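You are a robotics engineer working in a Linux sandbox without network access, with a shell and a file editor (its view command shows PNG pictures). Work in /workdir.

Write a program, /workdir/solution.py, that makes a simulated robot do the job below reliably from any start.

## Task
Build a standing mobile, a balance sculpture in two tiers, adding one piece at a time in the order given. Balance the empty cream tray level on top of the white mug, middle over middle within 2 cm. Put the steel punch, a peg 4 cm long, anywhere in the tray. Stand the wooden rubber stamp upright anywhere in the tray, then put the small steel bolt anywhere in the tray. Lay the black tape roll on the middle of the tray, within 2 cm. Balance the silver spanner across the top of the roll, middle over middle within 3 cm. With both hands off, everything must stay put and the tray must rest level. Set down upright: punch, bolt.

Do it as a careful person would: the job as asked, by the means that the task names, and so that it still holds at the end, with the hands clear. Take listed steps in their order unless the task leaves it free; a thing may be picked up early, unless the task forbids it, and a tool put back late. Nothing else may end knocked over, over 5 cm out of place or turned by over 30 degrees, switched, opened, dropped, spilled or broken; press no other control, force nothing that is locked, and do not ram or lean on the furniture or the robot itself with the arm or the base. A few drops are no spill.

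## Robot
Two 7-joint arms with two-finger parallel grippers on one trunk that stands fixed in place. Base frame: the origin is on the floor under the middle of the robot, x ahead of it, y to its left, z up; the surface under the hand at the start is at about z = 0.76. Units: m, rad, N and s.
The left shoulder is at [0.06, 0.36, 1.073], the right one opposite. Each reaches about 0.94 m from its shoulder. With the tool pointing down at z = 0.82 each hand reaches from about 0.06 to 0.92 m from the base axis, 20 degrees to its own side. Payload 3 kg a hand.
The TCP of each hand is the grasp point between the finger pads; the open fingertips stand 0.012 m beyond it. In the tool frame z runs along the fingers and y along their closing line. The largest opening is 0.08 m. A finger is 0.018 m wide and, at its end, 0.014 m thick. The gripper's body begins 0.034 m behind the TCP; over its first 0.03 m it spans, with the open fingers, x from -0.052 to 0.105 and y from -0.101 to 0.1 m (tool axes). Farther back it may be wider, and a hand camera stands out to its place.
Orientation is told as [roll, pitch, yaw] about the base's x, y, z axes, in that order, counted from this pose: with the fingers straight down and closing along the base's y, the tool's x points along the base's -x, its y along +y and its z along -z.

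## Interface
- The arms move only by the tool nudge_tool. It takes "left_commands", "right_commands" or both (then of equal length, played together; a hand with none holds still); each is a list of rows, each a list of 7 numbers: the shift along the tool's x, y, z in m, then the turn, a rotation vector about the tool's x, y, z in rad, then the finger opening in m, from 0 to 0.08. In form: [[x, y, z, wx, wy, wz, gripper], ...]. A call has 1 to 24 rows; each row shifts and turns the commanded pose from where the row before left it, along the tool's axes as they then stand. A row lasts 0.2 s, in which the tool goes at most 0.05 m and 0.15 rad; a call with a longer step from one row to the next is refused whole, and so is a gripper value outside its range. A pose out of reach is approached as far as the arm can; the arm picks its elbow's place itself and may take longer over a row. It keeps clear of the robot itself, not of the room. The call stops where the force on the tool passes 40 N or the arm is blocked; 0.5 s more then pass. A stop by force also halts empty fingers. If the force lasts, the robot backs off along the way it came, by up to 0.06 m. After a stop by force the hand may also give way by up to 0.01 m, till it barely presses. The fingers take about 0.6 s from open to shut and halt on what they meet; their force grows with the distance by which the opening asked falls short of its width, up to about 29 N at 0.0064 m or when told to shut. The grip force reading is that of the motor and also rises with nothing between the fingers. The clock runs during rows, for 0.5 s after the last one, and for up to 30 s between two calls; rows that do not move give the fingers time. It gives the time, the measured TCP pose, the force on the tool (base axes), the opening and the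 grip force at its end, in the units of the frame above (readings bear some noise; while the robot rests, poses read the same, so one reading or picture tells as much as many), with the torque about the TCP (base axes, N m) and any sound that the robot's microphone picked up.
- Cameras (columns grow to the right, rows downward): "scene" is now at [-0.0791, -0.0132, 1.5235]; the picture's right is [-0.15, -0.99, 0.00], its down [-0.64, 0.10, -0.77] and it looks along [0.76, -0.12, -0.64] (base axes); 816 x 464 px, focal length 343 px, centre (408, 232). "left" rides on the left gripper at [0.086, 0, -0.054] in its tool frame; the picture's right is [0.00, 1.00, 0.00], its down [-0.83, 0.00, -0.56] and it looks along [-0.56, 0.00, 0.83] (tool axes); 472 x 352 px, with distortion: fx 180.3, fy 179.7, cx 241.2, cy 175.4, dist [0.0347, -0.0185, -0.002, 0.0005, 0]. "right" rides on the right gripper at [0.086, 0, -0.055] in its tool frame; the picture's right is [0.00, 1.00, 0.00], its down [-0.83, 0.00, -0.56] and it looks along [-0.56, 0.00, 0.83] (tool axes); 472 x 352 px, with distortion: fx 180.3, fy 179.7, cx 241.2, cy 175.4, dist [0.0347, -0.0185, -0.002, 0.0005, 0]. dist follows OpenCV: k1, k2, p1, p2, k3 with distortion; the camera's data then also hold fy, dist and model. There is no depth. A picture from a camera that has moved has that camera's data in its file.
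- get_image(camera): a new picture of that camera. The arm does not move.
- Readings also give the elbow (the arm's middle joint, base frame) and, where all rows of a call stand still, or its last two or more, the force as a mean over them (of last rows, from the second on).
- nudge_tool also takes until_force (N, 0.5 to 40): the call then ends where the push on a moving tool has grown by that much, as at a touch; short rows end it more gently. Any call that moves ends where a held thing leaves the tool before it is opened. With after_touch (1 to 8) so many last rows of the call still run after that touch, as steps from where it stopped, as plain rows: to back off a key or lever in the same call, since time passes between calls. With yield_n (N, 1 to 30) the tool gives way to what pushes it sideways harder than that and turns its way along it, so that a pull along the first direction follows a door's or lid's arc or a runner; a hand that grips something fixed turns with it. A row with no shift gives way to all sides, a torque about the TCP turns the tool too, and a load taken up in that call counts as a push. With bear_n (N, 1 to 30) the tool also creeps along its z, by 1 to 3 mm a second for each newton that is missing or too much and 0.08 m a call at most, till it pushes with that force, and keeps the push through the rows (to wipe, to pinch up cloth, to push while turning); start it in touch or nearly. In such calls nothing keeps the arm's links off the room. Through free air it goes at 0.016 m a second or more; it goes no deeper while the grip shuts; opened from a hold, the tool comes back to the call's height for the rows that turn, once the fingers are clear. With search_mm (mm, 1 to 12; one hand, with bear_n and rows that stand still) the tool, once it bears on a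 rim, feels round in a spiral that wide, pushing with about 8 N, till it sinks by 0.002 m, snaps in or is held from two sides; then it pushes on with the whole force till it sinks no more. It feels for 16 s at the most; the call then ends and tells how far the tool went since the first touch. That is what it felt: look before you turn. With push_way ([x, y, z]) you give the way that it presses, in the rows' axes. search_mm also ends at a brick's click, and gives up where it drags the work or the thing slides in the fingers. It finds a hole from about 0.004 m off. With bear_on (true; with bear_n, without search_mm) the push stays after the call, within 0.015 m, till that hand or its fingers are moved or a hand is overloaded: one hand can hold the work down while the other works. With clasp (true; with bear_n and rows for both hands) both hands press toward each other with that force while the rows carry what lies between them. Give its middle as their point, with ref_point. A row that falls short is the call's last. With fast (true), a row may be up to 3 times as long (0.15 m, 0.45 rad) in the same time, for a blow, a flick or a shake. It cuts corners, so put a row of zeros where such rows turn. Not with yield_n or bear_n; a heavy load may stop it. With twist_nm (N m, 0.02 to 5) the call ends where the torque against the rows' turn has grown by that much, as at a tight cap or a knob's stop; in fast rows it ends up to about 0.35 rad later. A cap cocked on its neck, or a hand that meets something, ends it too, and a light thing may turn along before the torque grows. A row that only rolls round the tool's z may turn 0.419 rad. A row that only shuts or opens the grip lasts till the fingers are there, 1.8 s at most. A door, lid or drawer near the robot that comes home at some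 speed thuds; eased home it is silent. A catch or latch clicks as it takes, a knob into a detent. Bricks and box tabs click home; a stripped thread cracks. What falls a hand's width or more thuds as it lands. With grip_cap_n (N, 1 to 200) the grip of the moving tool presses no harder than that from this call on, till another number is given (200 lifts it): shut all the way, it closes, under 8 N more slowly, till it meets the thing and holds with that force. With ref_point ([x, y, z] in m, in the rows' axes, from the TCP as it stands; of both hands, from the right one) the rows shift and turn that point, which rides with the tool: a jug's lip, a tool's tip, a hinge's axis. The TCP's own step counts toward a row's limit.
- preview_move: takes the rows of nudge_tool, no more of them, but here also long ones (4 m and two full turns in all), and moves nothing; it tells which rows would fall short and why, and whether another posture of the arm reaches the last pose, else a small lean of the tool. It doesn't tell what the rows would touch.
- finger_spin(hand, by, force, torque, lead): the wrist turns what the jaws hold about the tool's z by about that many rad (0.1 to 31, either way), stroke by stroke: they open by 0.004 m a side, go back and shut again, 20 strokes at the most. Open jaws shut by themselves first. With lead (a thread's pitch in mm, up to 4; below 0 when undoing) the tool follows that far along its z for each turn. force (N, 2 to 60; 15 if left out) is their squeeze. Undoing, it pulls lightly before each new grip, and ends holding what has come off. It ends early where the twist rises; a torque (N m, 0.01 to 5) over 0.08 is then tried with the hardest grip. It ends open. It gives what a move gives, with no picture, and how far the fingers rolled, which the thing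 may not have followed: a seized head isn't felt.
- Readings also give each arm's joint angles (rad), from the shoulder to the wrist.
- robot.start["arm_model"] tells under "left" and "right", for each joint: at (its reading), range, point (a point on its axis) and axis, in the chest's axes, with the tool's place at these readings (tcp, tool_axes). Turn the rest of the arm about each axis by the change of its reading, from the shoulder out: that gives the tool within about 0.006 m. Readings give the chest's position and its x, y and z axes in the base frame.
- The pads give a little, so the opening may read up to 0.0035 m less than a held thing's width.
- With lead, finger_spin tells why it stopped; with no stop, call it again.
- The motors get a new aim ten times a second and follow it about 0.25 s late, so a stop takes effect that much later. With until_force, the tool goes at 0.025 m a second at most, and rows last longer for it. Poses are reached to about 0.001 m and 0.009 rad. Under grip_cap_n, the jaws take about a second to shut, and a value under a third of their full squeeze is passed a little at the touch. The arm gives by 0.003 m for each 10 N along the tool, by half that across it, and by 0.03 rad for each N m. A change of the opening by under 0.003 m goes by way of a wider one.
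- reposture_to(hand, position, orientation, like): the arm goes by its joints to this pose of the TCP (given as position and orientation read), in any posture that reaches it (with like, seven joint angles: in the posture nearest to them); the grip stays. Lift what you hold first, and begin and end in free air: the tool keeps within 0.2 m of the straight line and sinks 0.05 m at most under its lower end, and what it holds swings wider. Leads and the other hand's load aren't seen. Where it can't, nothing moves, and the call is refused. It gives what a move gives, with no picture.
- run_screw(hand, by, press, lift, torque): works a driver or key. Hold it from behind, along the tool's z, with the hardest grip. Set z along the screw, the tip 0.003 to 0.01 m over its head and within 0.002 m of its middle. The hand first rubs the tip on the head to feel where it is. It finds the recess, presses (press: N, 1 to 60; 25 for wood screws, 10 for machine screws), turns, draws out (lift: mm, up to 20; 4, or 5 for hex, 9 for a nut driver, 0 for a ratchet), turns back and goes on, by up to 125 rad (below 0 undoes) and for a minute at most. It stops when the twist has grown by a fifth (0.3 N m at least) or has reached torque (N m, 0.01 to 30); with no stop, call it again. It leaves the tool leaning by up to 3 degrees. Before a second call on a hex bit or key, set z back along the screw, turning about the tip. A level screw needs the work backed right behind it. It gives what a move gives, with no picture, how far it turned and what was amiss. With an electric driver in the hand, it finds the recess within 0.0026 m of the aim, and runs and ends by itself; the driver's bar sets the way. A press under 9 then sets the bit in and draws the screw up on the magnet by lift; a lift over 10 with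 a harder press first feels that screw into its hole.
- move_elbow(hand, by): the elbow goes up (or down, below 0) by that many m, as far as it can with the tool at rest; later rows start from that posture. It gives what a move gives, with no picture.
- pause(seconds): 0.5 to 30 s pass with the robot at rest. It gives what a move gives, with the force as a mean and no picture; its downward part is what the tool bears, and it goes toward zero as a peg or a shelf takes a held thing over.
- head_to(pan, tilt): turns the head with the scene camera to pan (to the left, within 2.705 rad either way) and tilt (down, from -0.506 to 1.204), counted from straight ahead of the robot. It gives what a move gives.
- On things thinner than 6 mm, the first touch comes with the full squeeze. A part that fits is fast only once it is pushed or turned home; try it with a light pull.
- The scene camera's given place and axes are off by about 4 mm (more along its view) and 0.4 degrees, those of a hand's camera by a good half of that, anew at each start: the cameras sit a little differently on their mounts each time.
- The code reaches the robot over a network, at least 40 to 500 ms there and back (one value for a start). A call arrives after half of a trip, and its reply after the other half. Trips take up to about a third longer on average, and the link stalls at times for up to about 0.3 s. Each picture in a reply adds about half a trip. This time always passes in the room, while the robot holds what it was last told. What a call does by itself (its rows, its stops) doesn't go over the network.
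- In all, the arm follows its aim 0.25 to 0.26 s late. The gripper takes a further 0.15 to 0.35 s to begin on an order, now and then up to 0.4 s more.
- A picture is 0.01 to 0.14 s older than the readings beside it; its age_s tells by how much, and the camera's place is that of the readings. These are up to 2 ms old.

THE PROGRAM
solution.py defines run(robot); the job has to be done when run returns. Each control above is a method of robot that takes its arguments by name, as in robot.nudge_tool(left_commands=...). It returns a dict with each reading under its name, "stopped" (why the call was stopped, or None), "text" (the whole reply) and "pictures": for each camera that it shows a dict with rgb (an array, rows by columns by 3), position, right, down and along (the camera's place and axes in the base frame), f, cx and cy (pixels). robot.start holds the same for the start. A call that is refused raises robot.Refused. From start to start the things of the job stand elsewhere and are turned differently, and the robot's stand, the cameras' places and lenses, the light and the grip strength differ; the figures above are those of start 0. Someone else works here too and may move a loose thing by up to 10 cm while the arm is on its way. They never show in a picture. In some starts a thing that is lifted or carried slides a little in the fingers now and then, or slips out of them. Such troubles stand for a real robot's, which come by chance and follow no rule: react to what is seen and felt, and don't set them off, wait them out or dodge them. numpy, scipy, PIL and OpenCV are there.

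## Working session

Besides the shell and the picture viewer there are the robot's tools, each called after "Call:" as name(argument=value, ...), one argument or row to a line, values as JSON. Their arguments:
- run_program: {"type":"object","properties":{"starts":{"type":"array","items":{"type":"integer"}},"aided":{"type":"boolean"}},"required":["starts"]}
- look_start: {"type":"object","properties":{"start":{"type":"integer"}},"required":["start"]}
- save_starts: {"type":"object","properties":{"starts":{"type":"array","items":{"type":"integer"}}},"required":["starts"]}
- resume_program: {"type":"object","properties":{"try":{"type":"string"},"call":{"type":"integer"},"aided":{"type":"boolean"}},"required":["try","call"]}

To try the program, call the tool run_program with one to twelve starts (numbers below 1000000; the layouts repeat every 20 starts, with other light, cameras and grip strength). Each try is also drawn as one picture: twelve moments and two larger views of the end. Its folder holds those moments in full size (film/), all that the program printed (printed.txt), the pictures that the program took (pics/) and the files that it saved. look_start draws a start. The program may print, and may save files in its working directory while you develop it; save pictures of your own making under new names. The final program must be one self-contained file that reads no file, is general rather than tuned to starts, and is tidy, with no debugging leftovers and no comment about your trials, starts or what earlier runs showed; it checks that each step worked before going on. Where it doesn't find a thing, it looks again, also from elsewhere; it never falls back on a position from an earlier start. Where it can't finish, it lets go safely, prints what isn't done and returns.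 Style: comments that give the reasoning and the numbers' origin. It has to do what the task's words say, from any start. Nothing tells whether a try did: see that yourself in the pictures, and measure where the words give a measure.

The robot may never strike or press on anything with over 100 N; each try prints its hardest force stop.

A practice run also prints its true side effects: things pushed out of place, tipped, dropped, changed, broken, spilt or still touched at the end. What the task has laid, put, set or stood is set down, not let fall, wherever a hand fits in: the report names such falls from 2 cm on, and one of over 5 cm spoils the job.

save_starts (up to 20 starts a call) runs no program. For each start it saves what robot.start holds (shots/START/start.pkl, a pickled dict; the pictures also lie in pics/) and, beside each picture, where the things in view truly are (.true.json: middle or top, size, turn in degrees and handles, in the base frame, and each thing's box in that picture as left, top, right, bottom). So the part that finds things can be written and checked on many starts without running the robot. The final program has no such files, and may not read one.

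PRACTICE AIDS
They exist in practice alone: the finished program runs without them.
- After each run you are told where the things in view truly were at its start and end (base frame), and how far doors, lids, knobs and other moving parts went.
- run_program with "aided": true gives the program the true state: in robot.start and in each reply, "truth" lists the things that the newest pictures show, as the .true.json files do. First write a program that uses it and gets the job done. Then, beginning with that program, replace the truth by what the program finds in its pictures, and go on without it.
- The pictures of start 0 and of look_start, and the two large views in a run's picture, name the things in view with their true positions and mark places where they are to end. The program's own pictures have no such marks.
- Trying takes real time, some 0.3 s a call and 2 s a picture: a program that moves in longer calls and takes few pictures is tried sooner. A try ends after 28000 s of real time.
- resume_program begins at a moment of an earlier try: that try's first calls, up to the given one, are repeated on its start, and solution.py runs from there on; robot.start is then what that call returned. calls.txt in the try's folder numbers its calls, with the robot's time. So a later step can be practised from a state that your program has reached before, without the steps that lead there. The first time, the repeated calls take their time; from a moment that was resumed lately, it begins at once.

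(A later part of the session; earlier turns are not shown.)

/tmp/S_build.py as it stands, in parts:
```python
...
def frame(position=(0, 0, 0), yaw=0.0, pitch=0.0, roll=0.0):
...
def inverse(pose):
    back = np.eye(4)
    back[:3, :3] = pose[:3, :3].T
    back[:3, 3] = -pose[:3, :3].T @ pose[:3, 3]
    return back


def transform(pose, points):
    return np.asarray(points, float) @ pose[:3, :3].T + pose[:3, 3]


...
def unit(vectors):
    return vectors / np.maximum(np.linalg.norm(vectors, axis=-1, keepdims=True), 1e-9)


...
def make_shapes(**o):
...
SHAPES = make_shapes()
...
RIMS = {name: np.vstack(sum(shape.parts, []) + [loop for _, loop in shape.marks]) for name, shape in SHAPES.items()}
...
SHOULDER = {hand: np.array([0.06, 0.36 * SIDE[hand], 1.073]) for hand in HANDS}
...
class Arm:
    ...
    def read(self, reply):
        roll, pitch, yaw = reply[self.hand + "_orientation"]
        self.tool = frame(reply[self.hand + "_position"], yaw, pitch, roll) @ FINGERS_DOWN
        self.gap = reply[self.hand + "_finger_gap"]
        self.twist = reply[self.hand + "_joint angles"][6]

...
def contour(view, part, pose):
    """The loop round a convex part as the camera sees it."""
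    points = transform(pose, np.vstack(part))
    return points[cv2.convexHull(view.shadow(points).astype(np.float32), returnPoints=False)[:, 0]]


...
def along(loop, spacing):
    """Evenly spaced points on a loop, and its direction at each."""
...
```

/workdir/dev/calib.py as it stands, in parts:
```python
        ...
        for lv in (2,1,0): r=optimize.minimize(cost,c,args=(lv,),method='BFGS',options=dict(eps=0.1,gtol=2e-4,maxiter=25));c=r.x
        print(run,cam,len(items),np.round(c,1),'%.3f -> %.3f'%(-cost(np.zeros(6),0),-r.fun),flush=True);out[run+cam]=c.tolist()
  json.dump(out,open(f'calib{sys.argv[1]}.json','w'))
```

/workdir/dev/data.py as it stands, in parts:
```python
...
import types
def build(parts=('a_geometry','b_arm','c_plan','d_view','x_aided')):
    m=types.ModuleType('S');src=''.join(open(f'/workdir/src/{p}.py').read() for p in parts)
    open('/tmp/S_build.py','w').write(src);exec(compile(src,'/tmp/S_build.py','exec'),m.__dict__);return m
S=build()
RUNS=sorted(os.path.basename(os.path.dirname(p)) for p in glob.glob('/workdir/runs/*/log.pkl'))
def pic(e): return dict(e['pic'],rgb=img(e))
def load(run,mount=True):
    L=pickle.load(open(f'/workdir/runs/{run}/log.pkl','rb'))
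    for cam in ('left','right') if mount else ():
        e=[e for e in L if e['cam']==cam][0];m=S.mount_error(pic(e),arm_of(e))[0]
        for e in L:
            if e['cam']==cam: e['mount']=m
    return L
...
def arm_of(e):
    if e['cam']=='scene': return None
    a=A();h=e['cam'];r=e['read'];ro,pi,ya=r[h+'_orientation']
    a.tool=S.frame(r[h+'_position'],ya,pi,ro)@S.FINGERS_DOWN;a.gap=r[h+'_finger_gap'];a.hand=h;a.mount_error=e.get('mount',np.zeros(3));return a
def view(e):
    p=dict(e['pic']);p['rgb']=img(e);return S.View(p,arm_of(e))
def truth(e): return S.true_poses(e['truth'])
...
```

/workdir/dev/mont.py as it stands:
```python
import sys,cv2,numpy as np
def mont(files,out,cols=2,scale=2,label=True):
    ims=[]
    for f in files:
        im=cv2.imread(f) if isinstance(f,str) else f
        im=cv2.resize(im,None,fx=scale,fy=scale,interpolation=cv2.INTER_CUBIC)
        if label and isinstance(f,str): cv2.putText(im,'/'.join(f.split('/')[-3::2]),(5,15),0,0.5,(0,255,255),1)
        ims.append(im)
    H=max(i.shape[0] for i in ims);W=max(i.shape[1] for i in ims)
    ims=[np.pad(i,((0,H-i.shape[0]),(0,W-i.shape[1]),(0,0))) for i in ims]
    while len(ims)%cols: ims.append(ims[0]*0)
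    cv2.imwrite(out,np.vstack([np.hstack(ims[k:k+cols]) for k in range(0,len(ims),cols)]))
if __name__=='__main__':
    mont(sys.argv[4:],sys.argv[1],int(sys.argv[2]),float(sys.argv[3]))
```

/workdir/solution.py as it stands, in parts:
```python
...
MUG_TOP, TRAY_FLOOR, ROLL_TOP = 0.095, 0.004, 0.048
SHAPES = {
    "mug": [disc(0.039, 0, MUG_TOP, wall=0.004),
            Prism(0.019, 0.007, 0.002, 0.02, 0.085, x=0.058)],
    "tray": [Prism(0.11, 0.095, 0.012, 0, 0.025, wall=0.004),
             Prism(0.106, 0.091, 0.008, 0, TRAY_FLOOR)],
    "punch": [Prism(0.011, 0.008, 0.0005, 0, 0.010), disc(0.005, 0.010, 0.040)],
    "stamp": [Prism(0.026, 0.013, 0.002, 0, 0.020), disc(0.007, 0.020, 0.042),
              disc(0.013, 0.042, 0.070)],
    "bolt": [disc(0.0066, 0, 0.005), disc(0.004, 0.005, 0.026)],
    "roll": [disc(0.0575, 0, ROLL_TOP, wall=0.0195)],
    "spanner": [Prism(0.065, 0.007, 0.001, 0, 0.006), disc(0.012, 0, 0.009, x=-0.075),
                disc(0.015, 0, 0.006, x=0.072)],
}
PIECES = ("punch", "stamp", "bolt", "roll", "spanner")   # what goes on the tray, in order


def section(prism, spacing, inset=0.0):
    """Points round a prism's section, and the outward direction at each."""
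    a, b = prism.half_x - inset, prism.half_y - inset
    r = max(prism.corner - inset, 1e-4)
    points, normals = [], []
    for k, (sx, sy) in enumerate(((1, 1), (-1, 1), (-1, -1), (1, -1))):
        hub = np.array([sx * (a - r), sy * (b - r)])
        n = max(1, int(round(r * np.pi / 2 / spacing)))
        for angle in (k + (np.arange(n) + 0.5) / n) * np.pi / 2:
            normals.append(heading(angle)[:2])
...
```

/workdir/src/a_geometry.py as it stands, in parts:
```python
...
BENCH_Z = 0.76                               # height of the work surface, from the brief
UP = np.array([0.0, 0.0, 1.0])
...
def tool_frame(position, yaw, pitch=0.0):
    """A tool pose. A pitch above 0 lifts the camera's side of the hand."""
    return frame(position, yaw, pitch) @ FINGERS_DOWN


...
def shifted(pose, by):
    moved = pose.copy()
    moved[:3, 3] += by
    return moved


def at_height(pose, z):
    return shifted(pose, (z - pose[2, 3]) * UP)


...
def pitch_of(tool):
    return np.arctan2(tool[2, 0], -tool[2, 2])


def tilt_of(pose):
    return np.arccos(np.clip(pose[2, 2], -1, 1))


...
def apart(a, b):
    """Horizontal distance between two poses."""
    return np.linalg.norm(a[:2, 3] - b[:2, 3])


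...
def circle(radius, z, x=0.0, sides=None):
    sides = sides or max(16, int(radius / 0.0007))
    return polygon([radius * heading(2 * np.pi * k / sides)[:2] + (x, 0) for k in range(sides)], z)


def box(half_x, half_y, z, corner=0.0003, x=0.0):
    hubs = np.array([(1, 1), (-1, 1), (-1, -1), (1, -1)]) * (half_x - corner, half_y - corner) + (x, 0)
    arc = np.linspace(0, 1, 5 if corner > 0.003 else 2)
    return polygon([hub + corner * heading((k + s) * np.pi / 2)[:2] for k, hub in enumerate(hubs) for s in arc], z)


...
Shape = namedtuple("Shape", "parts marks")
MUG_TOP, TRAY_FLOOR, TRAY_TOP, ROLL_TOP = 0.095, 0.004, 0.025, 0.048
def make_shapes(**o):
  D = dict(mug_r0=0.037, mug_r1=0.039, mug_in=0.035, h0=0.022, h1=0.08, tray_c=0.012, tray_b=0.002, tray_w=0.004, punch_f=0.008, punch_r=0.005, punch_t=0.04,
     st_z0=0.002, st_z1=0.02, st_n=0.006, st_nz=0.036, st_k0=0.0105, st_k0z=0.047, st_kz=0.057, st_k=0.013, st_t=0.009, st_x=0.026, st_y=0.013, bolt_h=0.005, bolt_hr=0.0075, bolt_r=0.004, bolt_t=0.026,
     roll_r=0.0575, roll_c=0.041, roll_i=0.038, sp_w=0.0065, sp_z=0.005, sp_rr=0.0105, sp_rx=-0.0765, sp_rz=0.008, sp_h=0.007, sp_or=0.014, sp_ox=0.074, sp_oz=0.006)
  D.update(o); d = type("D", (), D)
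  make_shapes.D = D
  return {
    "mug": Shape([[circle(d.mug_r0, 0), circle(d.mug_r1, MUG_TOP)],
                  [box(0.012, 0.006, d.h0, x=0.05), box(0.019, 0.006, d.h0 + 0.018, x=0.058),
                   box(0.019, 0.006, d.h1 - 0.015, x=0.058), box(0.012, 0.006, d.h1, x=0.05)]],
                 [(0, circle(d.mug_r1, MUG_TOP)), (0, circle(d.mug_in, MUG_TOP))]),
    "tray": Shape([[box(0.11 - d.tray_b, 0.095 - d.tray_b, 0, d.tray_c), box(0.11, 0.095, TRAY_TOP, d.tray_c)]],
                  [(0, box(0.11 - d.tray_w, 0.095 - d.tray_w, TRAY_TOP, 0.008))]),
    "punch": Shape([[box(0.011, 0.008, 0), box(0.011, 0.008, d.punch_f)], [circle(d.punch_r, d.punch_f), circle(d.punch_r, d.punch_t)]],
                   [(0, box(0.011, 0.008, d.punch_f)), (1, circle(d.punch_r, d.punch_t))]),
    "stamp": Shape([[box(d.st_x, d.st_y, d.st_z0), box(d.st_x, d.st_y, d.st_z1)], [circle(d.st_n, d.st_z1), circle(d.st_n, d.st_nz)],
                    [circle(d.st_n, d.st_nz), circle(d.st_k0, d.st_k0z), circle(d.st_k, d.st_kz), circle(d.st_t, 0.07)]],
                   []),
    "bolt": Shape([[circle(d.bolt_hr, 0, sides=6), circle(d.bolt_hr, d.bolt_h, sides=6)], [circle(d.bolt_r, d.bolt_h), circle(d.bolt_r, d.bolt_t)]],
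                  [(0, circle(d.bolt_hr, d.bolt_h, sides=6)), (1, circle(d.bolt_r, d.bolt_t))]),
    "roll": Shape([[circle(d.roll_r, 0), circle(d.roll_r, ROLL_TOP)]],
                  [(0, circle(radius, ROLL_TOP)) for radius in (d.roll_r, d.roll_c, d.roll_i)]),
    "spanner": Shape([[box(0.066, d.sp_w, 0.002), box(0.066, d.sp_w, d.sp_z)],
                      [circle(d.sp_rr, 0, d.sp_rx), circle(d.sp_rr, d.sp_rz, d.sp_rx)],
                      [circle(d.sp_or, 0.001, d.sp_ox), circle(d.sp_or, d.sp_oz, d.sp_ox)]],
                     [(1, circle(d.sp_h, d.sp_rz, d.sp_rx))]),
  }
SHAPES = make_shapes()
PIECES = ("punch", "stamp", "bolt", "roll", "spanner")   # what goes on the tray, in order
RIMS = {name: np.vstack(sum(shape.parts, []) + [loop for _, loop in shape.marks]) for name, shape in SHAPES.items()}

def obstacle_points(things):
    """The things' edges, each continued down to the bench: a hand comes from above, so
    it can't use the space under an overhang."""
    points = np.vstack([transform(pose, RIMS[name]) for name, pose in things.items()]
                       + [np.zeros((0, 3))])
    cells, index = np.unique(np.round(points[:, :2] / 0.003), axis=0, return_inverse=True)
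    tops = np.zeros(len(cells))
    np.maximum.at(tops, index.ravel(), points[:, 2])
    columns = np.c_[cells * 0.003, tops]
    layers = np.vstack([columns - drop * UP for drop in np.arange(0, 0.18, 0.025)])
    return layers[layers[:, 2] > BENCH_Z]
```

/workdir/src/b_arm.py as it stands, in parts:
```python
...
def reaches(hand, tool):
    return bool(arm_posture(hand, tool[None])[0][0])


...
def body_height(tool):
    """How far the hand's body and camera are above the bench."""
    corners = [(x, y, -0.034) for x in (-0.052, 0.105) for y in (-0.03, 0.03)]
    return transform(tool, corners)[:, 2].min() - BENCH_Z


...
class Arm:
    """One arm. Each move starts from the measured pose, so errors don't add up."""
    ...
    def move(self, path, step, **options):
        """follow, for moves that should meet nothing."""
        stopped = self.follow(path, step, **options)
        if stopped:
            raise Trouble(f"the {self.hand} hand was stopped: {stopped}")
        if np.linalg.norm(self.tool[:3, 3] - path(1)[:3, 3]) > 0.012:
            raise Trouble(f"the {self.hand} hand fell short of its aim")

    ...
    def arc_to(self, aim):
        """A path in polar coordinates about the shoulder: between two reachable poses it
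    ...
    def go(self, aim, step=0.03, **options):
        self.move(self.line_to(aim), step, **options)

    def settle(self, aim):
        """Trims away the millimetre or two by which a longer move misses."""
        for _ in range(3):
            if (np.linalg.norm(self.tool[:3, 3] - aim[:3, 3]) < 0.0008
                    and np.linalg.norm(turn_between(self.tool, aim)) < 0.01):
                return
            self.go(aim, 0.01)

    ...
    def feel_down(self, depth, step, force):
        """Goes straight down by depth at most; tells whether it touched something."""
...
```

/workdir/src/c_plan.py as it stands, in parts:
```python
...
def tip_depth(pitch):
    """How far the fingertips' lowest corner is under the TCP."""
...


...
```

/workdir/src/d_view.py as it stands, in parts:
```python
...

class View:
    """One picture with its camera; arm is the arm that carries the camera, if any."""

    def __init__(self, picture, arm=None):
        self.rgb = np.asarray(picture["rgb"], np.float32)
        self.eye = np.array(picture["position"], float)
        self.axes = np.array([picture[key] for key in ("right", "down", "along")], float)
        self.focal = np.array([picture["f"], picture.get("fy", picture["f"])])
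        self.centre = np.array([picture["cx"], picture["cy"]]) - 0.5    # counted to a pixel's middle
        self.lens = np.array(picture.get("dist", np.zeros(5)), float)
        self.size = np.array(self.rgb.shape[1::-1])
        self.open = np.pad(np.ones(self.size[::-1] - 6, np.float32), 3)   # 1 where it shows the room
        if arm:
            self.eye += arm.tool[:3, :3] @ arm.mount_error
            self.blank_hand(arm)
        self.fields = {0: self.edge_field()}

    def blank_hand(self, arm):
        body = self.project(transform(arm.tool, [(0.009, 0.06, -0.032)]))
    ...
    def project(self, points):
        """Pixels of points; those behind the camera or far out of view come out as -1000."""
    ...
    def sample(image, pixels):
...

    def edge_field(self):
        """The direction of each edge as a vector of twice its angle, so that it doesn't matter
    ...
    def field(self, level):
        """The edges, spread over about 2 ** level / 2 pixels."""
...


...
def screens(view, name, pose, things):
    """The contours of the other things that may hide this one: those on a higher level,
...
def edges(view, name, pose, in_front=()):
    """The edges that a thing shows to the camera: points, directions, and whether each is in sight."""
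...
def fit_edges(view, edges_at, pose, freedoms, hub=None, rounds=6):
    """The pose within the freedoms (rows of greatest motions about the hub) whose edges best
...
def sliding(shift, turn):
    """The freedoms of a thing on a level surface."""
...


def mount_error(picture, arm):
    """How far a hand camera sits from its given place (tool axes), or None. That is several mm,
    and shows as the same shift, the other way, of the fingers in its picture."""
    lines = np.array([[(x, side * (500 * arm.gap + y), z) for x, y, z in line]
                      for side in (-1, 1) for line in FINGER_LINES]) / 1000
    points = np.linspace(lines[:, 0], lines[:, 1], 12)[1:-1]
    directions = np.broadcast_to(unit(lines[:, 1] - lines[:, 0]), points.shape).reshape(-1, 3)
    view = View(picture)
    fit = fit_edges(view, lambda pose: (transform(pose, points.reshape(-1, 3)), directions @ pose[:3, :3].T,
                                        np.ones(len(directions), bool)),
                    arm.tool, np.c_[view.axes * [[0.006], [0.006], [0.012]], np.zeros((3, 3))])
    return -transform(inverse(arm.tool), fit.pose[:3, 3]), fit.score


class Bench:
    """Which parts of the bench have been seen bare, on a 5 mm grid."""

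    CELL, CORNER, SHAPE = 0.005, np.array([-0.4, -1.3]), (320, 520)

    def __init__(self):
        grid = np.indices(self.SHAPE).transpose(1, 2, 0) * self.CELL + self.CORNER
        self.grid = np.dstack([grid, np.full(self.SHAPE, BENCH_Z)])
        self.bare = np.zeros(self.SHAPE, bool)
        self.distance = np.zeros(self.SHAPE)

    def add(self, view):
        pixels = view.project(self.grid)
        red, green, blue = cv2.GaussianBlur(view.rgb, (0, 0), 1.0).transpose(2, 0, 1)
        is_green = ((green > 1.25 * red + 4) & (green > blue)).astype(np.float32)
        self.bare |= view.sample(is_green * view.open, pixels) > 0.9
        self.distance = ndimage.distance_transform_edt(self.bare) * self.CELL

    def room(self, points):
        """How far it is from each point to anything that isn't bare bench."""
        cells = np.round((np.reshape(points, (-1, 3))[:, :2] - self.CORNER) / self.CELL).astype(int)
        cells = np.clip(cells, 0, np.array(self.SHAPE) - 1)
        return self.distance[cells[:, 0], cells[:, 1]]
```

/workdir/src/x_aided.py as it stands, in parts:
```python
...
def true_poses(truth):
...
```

```bash
cd /workdir/src; python - <<'E'
s=open('d_view.py').read()
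s=s.replace('''        self.eye = np.array(picture["position"], float)
        self.axes = np.array([picture[key] for key in ("right", "down", "along")], float)
''','''        camera = arm.tool @ arm.camera if arm else camera_pose(picture)
        self.eye, self.axes = camera[:3, 3], camera[:3, :3].T
''')
s=s.replace('''            self.eye += arm.tool[:3, :3] @ arm.mount_error
''','')
s=s.replace('''class View:''','''def camera_pose(picture):
    pose = frame(picture["position"])
    pose[:3, :3] = np.transpose([picture[key] for key in ("right", "down", "along")])
    return pose


class View:''')
s=s.replace('''def mount_error(picture, arm):
    """How far a hand camera sits from its given place (tool axes), or None. That is several mm,
    and shows as the same shift, the other way, of the fingers in its picture."""''','''def camera_on_hand(picture, arm):
    """A hand camera's pose in the tool frame. Its given place is off by up to 6 mm, so it is
    measured against the fingers in the picture."""''')
s=s.replace('''    return -transform(inverse(arm.tool), fit.pose[:3, 3]), fit.score''','''    return inverse(fit.pose if fit.score > 0.4 else arm.tool) @ camera_pose(picture)''')
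open('d_view.py','w').write(s)
s=open('../dev/data.py').read()
s=s.replace("a.mount_error=e.get('mount',np.zeros(3))","a.camera=e.get('mount')").replace("S.mount_error(pic(e),arm_of(e))[0]","S.camera_on_hand(pic(e),arm_of(e))")
open('../dev/data.py','w').write(s)
E
cd ../dev; cat > dims.py <<'E'
from data import *
import random
random.seed(0)
names=sys.argv[1:]
items={n:[] for n in names}
for run in RUNS:
    L=load(run)
    for n in names:
        c=[e for e in L if e['cam']!='scene' and e['tag'].split()[0] not in('trouble',) and n in truth(e) and truth(e)[n][1]<2 and np.linalg.norm(truth(e)[n][0][:3,3]-e['pic']['position'])<(0.3 if n in('mug','tray') else 0.23)]
        random.shuffle(c);k=0
        for e in c:
            T={m:p for m,(p,t) in truth(e).items()};v=view(e)
            if T[n][2,3]+S.RIMS[n][:,2].max()>v.eye[2]-0.03: continue
            sc=S.screens(v,n,T[n],T)
            if S.edges(v,n,T[n],sc)[2].mean()<0.75: continue
            v.rgb=None;items[n].append([v,T[n],sc,T[n]]);k+=1
            if k==2: break
def score(n):
    s=[]
    for v,p,sc,_ in items[n]:
        pts,d,ok=S.edges(v,n,p,sc);pts,d=pts[ok],d[ok];px=v.project(pts);dx,dy=S.unit(v.project(pts+0.001*d)-px).T
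        s.append((v.sample(v.field(0),px)*np.c_[dy*dy-dx*dx,-2*dx*dy]).sum(1).mean())
    return np.mean(s)
pre=dict(mug=('mug','h0','h1'),tray=('tray',),punch=('punch',),stamp=('st_',),bolt=('bolt',),roll=('roll',),spanner=('sp_',))
D=dict(S.make_shapes.D)
for n in names:
    keys=[k for k in D if k.startswith(pre[n])];D0=dict(D)
    for it,step in enumerate((0.001,0.0005,0.0005,0.00025)):
        for I in items[n]: I[1]=S.fit_edges(I[0],lambda p:S.edges(I[0],n,p,I[2]),I[3],S.sliding(0.002,0.04)).pose
        best=score(n)
        if it==0: s0=best
        for k in keys:
            for sg in (1,-1):
                while True:
                    E=dict(D);E[k]+=sg*step;S.SHAPES=S.make_shapes(**E);s=score(n)
                    if s>best+0.0005 and abs(E[k]-D0[k])<0.006 and E[k]>-1e-9*(D0[k]>=0)-(D0[k]<0): best=s;D=E
                    else: break
        S.SHAPES=S.make_shapes(**D)
    off=np.array([(S.inverse(I[3])@I[1])[:2,3] for I in items[n]])*1000
    print(n,len(items[n]),'%.3f -> %.3f'%(s0,best),{k:round(D[k]*1000,2) for k in keys},'off',off.mean(0).round(1),off.std(0).round(1),flush=True)
E
export OMP_NUM_THREADS=1; (python dims.py mug tray punch bolt > c0.txt 2>&1 &  python dims.py stamp roll spanner > c1.txt 2>&1; wait); cat c0.txt c1.txt
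```

```text
mug 3 0.559 -> 0.692 {'mug_r0': 37.0, 'mug_r1': 40.5, 'mug_in': 35.5, 'h0': 23.5, 'h1': 77.0} off [ 0.6 -1. ] [0.3 0.9]
tray 36 0.816 -> 0.816 {'tray_c': 12.0, 'tray_b': 2.0, 'tray_w': 4.0} off [-0.2 -0. ] [0.6 0.7]
punch 36 0.565 -> 0.604 {'punch_f': 9.0, 'punch_r': 4.75, 'punch_t': 39.0} off [ 0.  -0.1] [0.6 0.6]
bolt 36 0.427 -> 0.430 {'bolt_h': 5.25, 'bolt_hr': 7.25, 'bolt_r': 4.0, 'bolt_t': 26.0} off [0.1 0.1] [0.5 0.8]
stamp 35 0.480 -> 0.624 {'st_z0': 2.0, 'st_z1': 17.75, 'st_n': 7.0, 'st_nz': 41.5, 'st_k0': 9.5, 'st_k0z': 46.5, 'st_kz': 57.25, 'st_k': 13.25, 'st_t': 7.5, 'st_x': 26.0, 'st_y': 13.0} off [-0.   0.2] [0.7 0.9]
roll 34 0.805 -> 0.815 {'roll_r': 57.5, 'roll_c': 41.25, 'roll_i': 37.75} off [-0. -0.] [0.5 0.5]
spanner 34 0.563 -> 0.575 {'sp_w': 6.5, 'sp_z': 4.0, 'sp_rr': 10.5, 'sp_rx': -76.5, 'sp_rz': 8.0, 'sp_h': 7.0, 'sp_or': 14.0, 'sp_ox': 74.0, 'sp_oz': 6.0} off [-0.7 -0.5] [1.1 0.6]
```

```bash
cd /workdir/src; python - <<'E'
s=open('a_geometry.py').read()
i=s.index('def make_shapes');j=s.index('PIECES = (')
s=s[:i]+'''SHAPES = {
    "mug": Shape([[circle(0.037, 0), circle(0.040, MUG_TOP)],
                  [box(0.012, 0.006, 0.023, x=0.05), box(0.019, 0.006, 0.041, x=0.058),     # handle
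                   box(0.019, 0.006, 0.063, x=0.058), box(0.012, 0.006, 0.078, x=0.05)]],
                 [(0, circle(0.040, MUG_TOP)), (0, circle(0.0355, MUG_TOP))]),
    "tray": Shape([[box(0.108, 0.093, 0, 0.012), box(0.110, 0.095, TRAY_TOP, 0.012)]],
                  [(0, box(0.106, 0.091, TRAY_TOP, 0.008))]),
    "punch": Shape([[box(0.011, 0.008, 0), box(0.011, 0.008, 0.009)],                        # foot
                    [circle(0.0048, 0.009), circle(0.0048, 0.0395)]],                        # shank
                   [(0, box(0.011, 0.008, 0.009)), (1, circle(0.0048, 0.0395))]),
    "stamp": Shape([[box(0.026, 0.013, 0.001), box(0.026, 0.013, 0.018)],                    # block
                    [circle(0.007, 0.018), circle(0.007, 0.0415)],                           # neck
                    [circle(0.007, 0.0415), circle(0.0132, 0.057), circle(0.0075, 0.070)]],  # knob
                   []),
    "bolt": Shape([[circle(0.0073, 0, sides=6), circle(0.0073, 0.0052, sides=6)],            # head
                   [circle(0.004, 0.0052), circle(0.004, 0.026)]],                           # shank
                  [(0, circle(0.0073, 0.0052, sides=6)), (1, circle(0.004, 0.026))]),
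    "roll": Shape([[circle(0.0575, 0), circle(0.0575, ROLL_TOP)]],
                  [(0, circle(radius, ROLL_TOP)) for radius in (0.0575, 0.0412, 0.038)]),    # with its core
    "spanner": Shape([[box(0.066, 0.0065, 0.001), box(0.066, 0.0065, 0.0045)],               # shaft
                      [circle(0.0105, 0, -0.0765), circle(0.0105, 0.008, -0.0765)],          # ring
                      [circle(0.014, 0.001, 0.074), circle(0.014, 0.006, 0.074)]],           # jaws
                     [(1, circle(0.007, 0.008, -0.0765))]),
}
'''+s[j:]
s=s.replace('''def obstacle_points''','''def resting(name, pitch=0.0, roll=0.0):
    """A thing tipped by these angles, with its middle over the origin and lying on z = 0."""
    pose = frame(pitch=pitch, roll=roll)
    points = transform(pose, RIMS[name])
    offset = -(points.min(0) + points.max(0)) / 2
    return shifted(pose, [offset[0], offset[1], -points[:, 2].min()])


# How a thing may lie after a fall. A peg then rests on its foot's edge and on its tip.
FALLEN = {"punch": [resting("punch", roll=1.675), resting("punch", pitch=1.771)],
          "stamp": [resting("stamp", roll=np.pi / 2), resting("stamp", pitch=1.89)],
          "bolt": [resting("bolt", roll=1.68)],
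          "spanner": [resting("spanner", roll=np.pi / 2)]}


def obstacle_points''')
open('a_geometry.py','w').write(s)
E
cat > d2_find.py <<'E'
# --------------------------------------------------------------------------------------
# Finding a thing: its colour gives places to try, its edges decide.
# --------------------------------------------------------------------------------------

# colour: the map in which it makes a blob; size: that blob's radius; period: the turn
# after which it looks the same (0 if round).
Look = namedtuple("Look", "colour size period")
LOOKS = {"mug": Look("pale", 0.035, 2 * np.pi), "tray": Look("pale", 0.07, np.pi),
         "punch": Look("pale", 0.010, np.pi), "stamp": Look("wood", 0.018, np.pi),
         "bolt": Look("pale", 0.007, np.pi / 3), "roll": Look("wood", 0.035, 0),
         "spanner": Look("pale", 0.04, 2 * np.pi)}


def ramp(values, low, high):
    return np.clip((values - low) / (high - low), 0, 1)


def colours(view):
    red, green, blue = cv2.GaussianBlur(view.rgb, (0, 0), 0.7).transpose(2, 0, 1)
    bench = ramp((green - red) / (green + red + 20), 0.06, 0.14) * ramp(green / (blue + 1), 0.85, 1.0)
    wood = ramp((red - blue) / (red + blue + 20), 0.10, 0.18) * (red > green)
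    level = np.median(green[bench > 0.9]) if np.any(bench > 0.9) else 100
    pale = (1 - bench) * (1 - wood) * ramp(green / level, 0.4, 0.8)
    return {name: (values * view.open).astype(np.float32) for name, values in dict(bench=bench, wood=wood, pale=pale).items()}


def seeds(view, name, region, count):
    """Bench points at which the picture has a blob of the thing's colour and size, best first."""
    look = LOOKS[name]
    plan = view.sample(view.colours[look.colour], view.project(Bench.GRID + RIMS[name][:, 2].max() / 2 * UP))
    sigma = 0.7 * look.size / Bench.CELL
    blob = cv2.GaussianBlur(plan, (0, 0), sigma) - cv2.GaussianBlur(plan, (0, 0), 2.5 * sigma)
    peaks = (blob == ndimage.maximum_filter(blob, 2 * int(sigma) + 3)) & region & (blob > 0.01)
    order = np.argsort(-blob[peaks])[:count]
    return Bench.GRID[peaks][order], blob[peaks][order]


def fit_thing(view, name, pose, shift, turn, things, rounds=6):
    in_front = screens(view, name, pose, things)
    return fit_edges(view, lambda pose: edges(view, name, pose, in_front), pose,
                     sliding(shift, turn if LOOKS[name].period else 0), rounds=rounds)


def fit_at(view, name, spot, rests, things, shift):
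    """The best fit of a thing near a spot, however it is turned, in each of these postures."""
    fits = []
    for rest in rests:
        period = LOOKS[name].period if tilt_of(rest) < 0.1 else 2 * np.pi
        count = int(np.ceil(period / 0.55))
        rough = [fit_thing(view, name, frame(spot, yaw) @ rest, shift, period / max(count, 1) / 2, things, 1)
                 for yaw in np.linspace(0, period, max(count, 1), endpoint=False)]
        rough.sort(key=lambda fit: -fit.score * min(fit.seen, 0.7))
        fits += [fit_thing(view, name, fit.pose, shift / 3, 0.12, things) for fit in rough[:2]]
    return max(fits, key=lambda fit: fit.score * min(fit.seen, 0.7))


E
python - <<'E'
s=open('d_view.py').read()
s=s.replace('''    CELL, CORNER, SHAPE = 0.005, np.array([-0.4, -1.3]), (320, 520)
''','''    CELL, CORNER, SHAPE = 0.005, np.array([-0.3, -1.3]), (280, 520)
    GRID = np.dstack([np.indices(SHAPE).transpose(1, 2, 0) * CELL + CORNER, np.full(SHAPE, BENCH_Z)])
''').replace('''        grid = np.indices(self.SHAPE).transpose(1, 2, 0) * self.CELL + self.CORNER
        self.grid = np.dstack([grid, np.full(self.SHAPE, BENCH_Z)])
''','''        self.grid = self.GRID
''').replace('''        self.fields = {0: self.edge_field()}
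''','''        self.fields = {0: self.edge_field()}
        self.colours = colours(self)
''')
open('d_view.py','w').write(s)
E
cd ../dev; sed -i "s/'d_view','x_aided'/'d_view','d2_find','x_aided'/" data.py
cat > det.py <<'E'
from data import *
from scipy import ndimage
import time
rows=[]
for run in RUNS[int(sys.argv[1])::2]:
    L=load(run);T={}
    for e in L[:8]: T.update({n:p for n,(p,t) in truth(e).items()})
    b=S.Bench()
    for e in L[:8]: b.add(view(e))
    G=S.Bench.GRID;reach=np.min([np.linalg.norm((G-S.SHOULDER[h])[...,:2],axis=2) for h in S.HANDS],0)<0.95
    hull=np.zeros(b.SHAPE,np.uint8);lab,k=ndimage.label(b.bare);big=np.argmax(np.bincount(lab[lab>0]))
    cv2.fillConvexPoly(hull,cv2.convexHull(np.argwhere(lab==big)[:,::-1].astype(np.int32)),1);region=reach&(hull>0)
    for i in range(3,8):
        e=L[i];v=view(e)
        for n in S.SHAPES:
            t0=time.time();sp,bl=S.seeds(v,n,region,8)
            seen=S.edges(v,n,T[n],S.screens(v,n,T[n],T))[2].mean()
            for k,(s,w) in enumerate(zip(sp,bl)):
                f=S.fit_at(v,n,s,[np.eye(4)],{},max(0.9*S.LOOKS[n].size,0.012) if n!='tray' else 0.04)
                near=min(T,key=lambda m:S.apart(T[m],f.pose))
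                rows.append(dict(run=run,i=i,cam=e['cam'],n=n,k=k,blob=w,score=f.score,seen=f.seen,tseen=seen,err=S.apart(T[n],f.pose),seederr=np.linalg.norm(s[:2]-T[n][:2,3]),near=near if S.apart(T[near],f.pose)<0.1 else None,dist=np.linalg.norm(f.pose[:3,3]-v.eye),tdist=np.linalg.norm(T[n][:3,3]-v.eye),pose=f.pose,true=T[n]))
    print(run,flush=True)
pickle.dump(rows,open(f'det{sys.argv[1]}.pkl','wb'))
E
export OMP_NUM_THREADS=1; time (python det.py 0 > c0.txt 2>&1 &  python det.py 1 > c1.txt 2>&1; wait); tail -n 3 c0.txt c1.txt
```

```text
==> c0.txt <==
006_start29
006_start32
006_start34

==> c1.txt <==
006_start31
006_start33
006_start35
real	3m48.449s
user	6m58.662s
sys	0m2.134s
```

```bash
cd /workdir/dev; cat > deta.py <<'E'
import pickle,numpy as np,collections
R=pickle.load(open('det0.pkl','rb'))+pickle.load(open('det1.pkl','rb'))
for cam in ('hand','scene'):
  print('==',cam)
  for n in ('tray','mug','roll','stamp','spanner','punch','bolt'):
    r=[x for x in R if x['n']==n and (x['cam']=='scene')==(cam=='scene')]
    tol=0.015 if cam=='scene' else 0.008
    g=collections.defaultdict(list)
    for x in r: g[x['run'],x['i']].append(x)
    vis={k:v for k,v in g.items() if v[0]['tseen']>0.7 and (cam=='scene' or v[0]['tdist']<0.55)}
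    tr=[max([(x['score'],x['k']) for x in v if x['err']<tol],default=(0,9)) for v in vis.values()]
    s=np.array([t[0] for t in tr]);ks=np.array([t[1] for t in tr])
    fp=sorted([(round(x['score'],2),x['near'],round(x['dist'],2)) for x in r if x['err']>0.03 and x['seen']>0.6],key=lambda t:-t[0])
    print(n,len(vis),'missed',(s==0).sum(),'true min/p10/med %.2f %.2f %.2f'%(s[s>0].min(),*np.percentile(s[s>0],[10,50])),'maxk',ks[s>0].max(),'fp',[(float(a),b,float(c)) for a,b,c in fp[:3]],'fp(other)',[float(f[0]) for f in fp if f[1] is None][:3])
E
python deta.py
```

```text
== hand
tray 26 missed 1 true min/p10/med 0.58 0.66 0.72 maxk 0 fp [(0.61, 'tray', 0.62), (0.55, 'tray', 0.53), (0.55, None, 0.57)] fp(other) [0.55, 0.43, 0.3]
mug 32 missed 0 true min/p10/med 0.70 0.71 0.75 maxk 3 fp [(0.48, None, 0.43), (0.47, None, 0.43), (0.46, None, 0.43)] fp(other) [0.48, 0.47, 0.46]
roll 26 missed 0 true min/p10/med 0.63 0.70 0.72 maxk 1 fp [(0.26, None, 0.48), (0.22, None, 0.45), (0.21, None, 0.46)] fp(other) [0.26, 0.22, 0.21]
stamp 37 missed 0 true min/p10/med 0.49 0.57 0.62 maxk 3 fp [(0.38, 'roll', 0.47), (0.33, 'roll', 0.45), (0.32, 'stamp', 0.63)] fp(other) [0.32, 0.31, 0.31]
spanner 36 missed 6 true min/p10/med 0.55 0.62 0.67 maxk 7 fp [(0.73, 'tray', 0.53), (0.73, 'tray', 0.56), (0.72, None, 0.52)] fp(other) [0.72, 0.72, 0.69]
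punch 42 missed 7 true min/p10/med 0.35 0.45 0.54 maxk 7 fp [(0.46, None, 0.56), (0.45, 'spanner', 0.64), (0.45, None, 0.56)] fp(other) [0.46, 0.45, 0.41]
bolt 44 missed 9 true min/p10/med 0.26 0.29 0.37 maxk 6 fp [(0.49, 'spanner', 0.44), (0.48, 'spanner', 0.37), (0.47, 'spanner', 0.37)] fp(other) [0.44, 0.4, 0.39]
== scene
tray 18 missed 1 true min/p10/med 0.49 0.58 0.61 maxk 0 fp [(0.33, None, 1.36), (0.33, 'mug', 1.01), (0.33, None, 1.32)] fp(other) [0.33, 0.33, 0.33]
mug 18 missed 1 true min/p10/med 0.42 0.63 0.66 maxk 7 fp [(0.31, None, 1.21), (0.31, None, 1.31), (0.3, None, 1.31)] fp(other) [0.31, 0.31, 0.3]
roll 18 missed 3 true min/p10/med 0.54 0.57 0.64 maxk 3 fp [(0.35, None, 1.38), (0.27, None, 1.38), (0.26, None, 1.37)] fp(other) [0.35, 0.27, 0.26]
stamp 18 missed 1 true min/p10/med 0.50 0.54 0.57 maxk 4 fp [(0.35, None, 1.48), (0.33, None, 1.5), (0.33, None, 1.34)] fp(other) [0.35, 0.33, 0.33]Traceback (most recent call last):
  File "/workdir/dev/deta.py", line 14, in <module>
    print(n,len(vis),'missed',(s==0).sum(),'true min/p10/med %.2f %.2f %.2f'%(s[s>0].min(),*np.percentile(s[s>0],[10,50])),'maxk',ks[s>0].max(),'fp',[(float(a),b,float(c)) for a,b,c in fp[:3]],'fp(other)',[float(f[0]) for f in fp if f[1] is None][:3])
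                                                                              ~~~~~~~~~~^^
    return umr_minimum(a, axis, None, out, keepdims, initial, where)
ValueError: zero-size array to reduction operation minimum which has no identity
```

```bash
cd /workdir/src; python - <<'E'
s=open('d2_find.py').read()
i=s.index('def seeds');j=s.index('def fit_thing')
s=s[:i]+'''def silhouette(view, things, grow=0):
    """1 where the things appear, widened by so many pixels."""
    mask = np.zeros(view.open.shape, np.uint8)
    for name, pose in things.items():
        for part in SHAPES[name].parts:
            pixels = view.project(along(contour(view, part, pose), 0.002)[0])
            pixels = pixels[pixels[:, 0] > -1000]
            if len(pixels) > 2:
                cv2.fillConvexPoly(mask, cv2.convexHull((4 * pixels).round().astype(np.int32)), 1, shift=2)
    return cv2.dilate(mask, cv2.getStructuringElement(cv2.MORPH_ELLIPSE, (2 * grow + 1,) * 2))


def seeds(view, name, others, region, count):
    """Bench points at which the picture has a blob of the thing's colour and size, best first."""
    look, known = LOOKS[name], silhouette(view, others, 2)
    pixels = view.project(Bench.GRID + RIMS[name][:, 2].max() / 2 * UP)
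    plan = view.sample(view.colours[look.colour] * (1 - known), pixels)
    if look.slight:
        clutter = view.sample((view.open - view.colours["bench"] - view.colours["wood"]) * (1 - known), pixels)
        plan *= ramp(cv2.GaussianBlur(clutter, (0, 0), 0.02 / Bench.CELL), 0.55, 0.3)
    sigma = 0.7 * look.size / Bench.CELL
    blob = cv2.GaussianBlur(plan, (0, 0), sigma) - cv2.GaussianBlur(plan, (0, 0), 2.5 * sigma)
    peaks = (blob == ndimage.maximum_filter(blob, 2 * int(sigma) + 3)) & region & (blob > 0.01)
    order = np.argsort(-blob[peaks])[:count]
    return Bench.GRID[peaks][order], blob[peaks][order]


def colouring(view, name, pose, others):
    per_mm = 0.001 * view.focal[0] / ((pose[:3, 3] - view.eye) @ view.axes[2])
    body = silhouette(view, {name: pose})
    distance = cv2.distanceTransform(1 - body, cv2.DIST_L2, 3)
    free = (view.open > 0) & (silhouette(view, others, 2) == 0)
    inside, halo = free & (body > 0), free & (distance > 1.2 + per_mm) & (distance < 2.5 + 8 * per_mm)
    if not inside.any() or not halo.any():
        return np.zeros(6)
    return np.array([view.colours[c][m].mean() for m in (inside, halo) for c in ("bench", "wood", "pale")])


'''+s[j:]
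s=s.replace('"colour size period")','"colour size period slight", defaults=(False,))').replace('0.010, np.pi)','0.010, np.pi, True)').replace('np.pi / 3)','np.pi / 3, True)').replace('0.04, 2 * np.pi)','0.04, 2 * np.pi, True)')
open('d2_find.py','w').write(s)
s=open('../dev/det.py').read()
s=s.replace("""        for n in S.SHAPES:
            t0=time.time();sp,bl=S.seeds(v,n,region,8)""","""        order=('tray','mug','roll','stamp','spanner','punch','bolt')
        for n in order:
            O={m:T[m] for m in order[:min(order.index(n),5)]}
            t0=time.time();sp,bl=S.seeds(v,n,O,region,6)""").replace("[np.eye(4)],{},","[np.eye(4)],O,").replace("pose=f.pose,","pose=f.pose,col=S.colouring(v,n,f.pose,O),")
open('../dev/det.py','w').write(s)
E
cd ../dev; cat > deta.py <<'E'
import pickle,numpy as np,collections
R=pickle.load(open('det0.pkl','rb'))+pickle.load(open('det1.pkl','rb'))
np.set_printoptions(precision=2,suppress=True,linewidth=200)
for cam in ('hand','scene'):
  print('==',cam)
  for n in ('tray','mug','roll','stamp','spanner','punch','bolt'):
    r=[x for x in R if x['n']==n and (x['cam']=='scene')==(cam=='scene')]
    tol=0.015 if cam=='scene' else 0.008
    g=collections.defaultdict(list)
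    for x in r: g[x['run'],x['i']].append(x)
    vis={k:v for k,v in g.items() if v[0]['tseen']>0.7 and (cam=='scene' or v[0]['tdist']<0.55)}
    tr=[max([x for x in v if x['err']<tol],key=lambda x:x['score'],default=None) for v in vis.values()]
    miss=[(k[0][4:],k[1],round(float(min(x['seederr'] for x in v)),3)) for (k,v),t in zip(vis.items(),tr) if t is None]
    tr=[t for t in tr if t];A=np.array([[t['score'],*t['col']] for t in tr])
    print(n,len(vis),'missed',miss[:6],'maxk',max(t['k'] for t in tr));print('   true min',A.min(0),'max',A.max(0))
    fp=sorted([x for x in r if x['err']>0.03 and x['seen']>0.6 and (cam=='scene' or x['dist']<0.55)],key=lambda x:-x['score']*(x['col'][3]+0.2))
    for x in fp[:2]: print('   fp',np.array([x['score'],*x['col']]),x['near'],x['run'],x['i'],x['pose'][:2,3])
E
export OMP_NUM_THREADS=1; time (python det.py 0 > c0.txt 2>&1 &  python det.py 1 > c1.txt 2>&1; wait); tail -n 1 c0.txt c1.txt; python deta.py
```

```text
==> c0.txt <==
006_start34

==> c1.txt <==
006_start35
== hand
tray 26 missed [('start25', 6, 0.004)] maxk 0
   true min [0.58 0.   0.   0.97 0.61 0.   0.  ] max [0.82 0.03 0.02 1.   1.   0.35 0.17]
   fp [0.55 0.42 0.01 0.57 0.59 0.39 0.02] tray 005_start0 4 [ 0.54 -0.26]
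   fp [0.41 0.89 0.08 0.03 0.59 0.4  0.01] stamp 006_start33 6 [0.54 0.28]
mug 32 missed [] maxk 2
   true min [0.7  0.   0.   0.86 0.65 0.   0.  ] max [0.81 0.11 0.   0.99 1.   0.16 0.15]
   fp [0.48 0.4  0.   0.59 0.8  0.   0.2 ] None 006_start25 5 [ 0.77 -0.54]
   fp [0.4  0.37 0.23 0.31 0.98 0.   0.  ] roll 005_start10 4 [0.77 0.09]
roll 26 missed [] maxk 1
   true min [0.63 0.32 0.02 0.29 0.73 0.   0.  ] max [0.76 0.41 0.27 0.49 1.   0.   0.12]
   fp [0.26 0.48 0.19 0.31 1.   0.   0.  ] None 005_start10 3 [0.81 0.63]
   fp [0.22 0.55 0.1  0.34 1.   0.   0.  ] None 006_start34 3 [0.76 0.63]
stamp 37 missed [] maxk 1
   true min [0.49 0.   0.55 0.04 0.66 0.   0.  ] max [0.69 0.08 0.9  0.38 1.   0.29 0.24]
   fp [0.3  0.58 0.34 0.06 0.98 0.01 0.01] stamp 006_start24 4 [0.43 0.32]
   fp [0.31 0.11 0.3  0.55 0.8  0.   0.2 ] None 006_start23 3 [0.71 0.71]
spanner 36 missed [] maxk 2
   true min [0.52 0.04 0.   0.63 0.87 0.   0.  ] max [0.72 0.37 0.   0.96 1.   0.   0.13]
   fp [0.52 0.9  0.   0.07 0.98 0.   0.02] tray 005_start0 5 [ 0.58 -0.37]
   fp [0.51 1.   0.   0.   0.86 0.   0.02] None 005_start8 3 [0.87 0.68]
punch 42 missed [] maxk 4
   true min [0.35 0.03 0.   0.27 0.62 0.   0.  ] max [0.62 0.72 0.01 0.96 1.   0.34 0.14]
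   fp [0.38 0.59 0.   0.41 1.   0.   0.  ] bolt 006_start24 4 [0.43 0.03]
   fp [0.37 0.52 0.   0.48 1.   0.   0.  ] bolt 006_start23 4 [0.45 0.18]
bolt 44 missed [] maxk 5
   true min [0.26 0.   0.   0.12 0.55 0.   0.  ] max [0.58 0.88 0.08 1.   1.   0.39 0.18]
   fp [0.45 0.45 0.   0.53 0.92 0.   0.08] punch 005_start8 3 [0.58 0.13]
   fp [0.42 0.51 0.   0.48 0.93 0.   0.07] punch 006_start27 3 [0.61 0.17]
== scene
tray 18 missed [('start23', 7, 0.019)] maxk 0
   true min [0.49 0.   0.   0.83 0.51 0.   0.  ] max [0.66 0.16 0.04 0.98 1.   0.34 0.47]
   fp [0.29 0.85 0.05 0.09 1.   0.   0.  ] None 006_start33 7 [0.74 0.74]
   fp [0.29 0.84 0.06 0.09 1.   0.   0.  ] None 006_start27 7 [0.74 0.72]
mug 18 missed [('start8', 7, 0.013)] maxk 5
   true min [0.42 0.01 0.   0.91 0.54 0.   0.  ] max [0.7  0.09 0.   0.99 1.   0.11 0.46]
   fp [0.31 0.55 0.15 0.28 1.   0.   0.  ] None 005_start16 7 [ 0.95 -0.11]
   fp [0.3  0.55 0.15 0.28 0.99 0.   0.  ] None 005_start1 7 [0.76 0.66]
roll 18 missed [('start0', 7, 0.03), ('start7', 7, 0.049), ('start8', 7, 0.05)] maxk 3
   true min [0.54 0.35 0.04 0.24 0.62 0.   0.  ] max [0.68 0.46 0.27 0.43 1.   0.03 0.19]
   fp [0.35 0.55 0.16 0.27 0.94 0.   0.  ] None 005_start7 7 [0.77 0.74]
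   fp [0.27 0.55 0.15 0.28 0.92 0.   0.  ] None 005_start1 7 [0.82 0.7 ]
stamp 18 missed [('start10', 7, 0.034)] maxk 3
   true min [0.5  0.03 0.48 0.09 0.75 0.   0.  ] max [0.64 0.17 0.79 0.36 1.   0.21 0.04]
   fp [0.33 0.06 0.32 0.57 0.62 0.13 0.24] None 006_start31 7 [0.77 0.69]
   fp [0.31 0.07 0.31 0.59 0.65 0.13 0.21] None 006_start24 7 [0.73 0.73]
spanner 18 missed [] maxk 2
   true min [0.5  0.29 0.   0.46 0.99 0.   0.  ] max [0.59 0.54 0.   0.7  1.   0.   0.  ]
   fp [0.56 0.93 0.02 0.03 0.59 0.1  0.09] None 005_start7 7 [0.88 0.8 ]
   fp [0.42 0.91 0.03 0.01 0.79 0.08 0.12] None 006_start25 7 [ 0.56 -1.02]
punch 17 missed [('start0', 7, 0.025)] maxk 4
   true min [0.23 0.31 0.   0.23 0.74 0.   0.  ] max [0.45 0.75 0.   0.63 1.   0.18 0.1 ]
   fp [0.38 0.48 0.13 0.25 0.59 0.12 0.28] None 006_start33 7 [ 0.55 -1.02]
   fp [0.37 0.45 0.12 0.31 0.58 0.15 0.27] None 006_start31 7 [ 0.54 -1.03]
bolt 18 missed [('start0', 7, 0.433), ('start26', 7, 0.293), ('start34', 7, 0.251), ('start25', 7, 0.057), ('start31', 7, 0.724), ('start35', 7, 0.199)] maxk 5
   true min [0.17 0.34 0.   0.28 0.75 0.   0.  ] max [0.29 0.72 0.   0.66 1.   0.17 0.09]
   fp [0.29 0.6  0.   0.36 0.99 0.   0.01] punch 006_start32 7 [0.66 0.25]
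   fp [0.31 0.68 0.   0.32 0.81 0.   0.18] punch 006_start34 7 [ 0.52 -0.08]
real	2m38.863s
user	5m9.795s
sys	0m1.351s
```

```bash
cd /workdir/src; cat > /tmp/probe.py <<'E'
def run(robot):
    arm = Arm(robot, "left")
    T = true_poses(robot.start["truth"])
    spot = np.array([0.58, 0.58, 0.0])
    for opening, pitch, yaw in ((0.0, 0, 0.4), (0.03, 0, 0.4), (0.03, -0.3, 0.4), (0.03, -0.45, 0.4), (0.03, -0.6, 0.4), (0.03, -0.75, 0.4), (0.03, 0.5, 2), (0.03, 0.7, 2), (0.03, 0.85, 2), (0.03, 1.0, 2), (0.03, 1.15, 2)):
        arm.opening = opening
        aim = tool_frame(spot + 0.85 * UP, yaw if yaw < 1 else -2.2, pitch)
        try:
            arm.move(arm.arc_to(aim), 0.04)
        except Trouble as t:
            print(pitch, t, reaches("left", aim)); continue
        need = max(tip_depth(pitch), -(body_height(aim) - 0.09))
        arm.go(at_height(aim, 0.76 + need + 0.008)); arm.settle(at_height(aim, 0.76 + need + 0.008))
        hit = arm.feel_down(0.045, 0.001, 1.0)
        print(opening, pitch, hit, "z %.1f" % ((arm.tool[2, 3] - 0.76) * 1000), "model tip %.1f body %.1f" % (tip_depth(pitch) * 1000, -(body_height(aim) - 0.09) * 1000), "pitch %.3f" % pitch_of(arm.tool))
        arm.go(at_height(arm.tool, 0.85))
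E
cat a_geometry.py b_arm.py c_plan.py d_view.py d2_find.py x_aided.py /tmp/probe.py > ../solution.py; cd ..; python - <<'E'
import json
print([(t['name'],t.get('centre')) for t in json.load(open('shots/0/pics/000_scene.true.json'))['things'] if t.get('centre') and t['centre'][1]>0.2 and t['centre'][0]<0.85])
E
```

```text
[('spare punch', [0.61, 0.329, 0.78]), ('rubber stamp', [0.635, 0.277, 0.795]), ('spanner', [0.503, 0.381, 0.764])]
```

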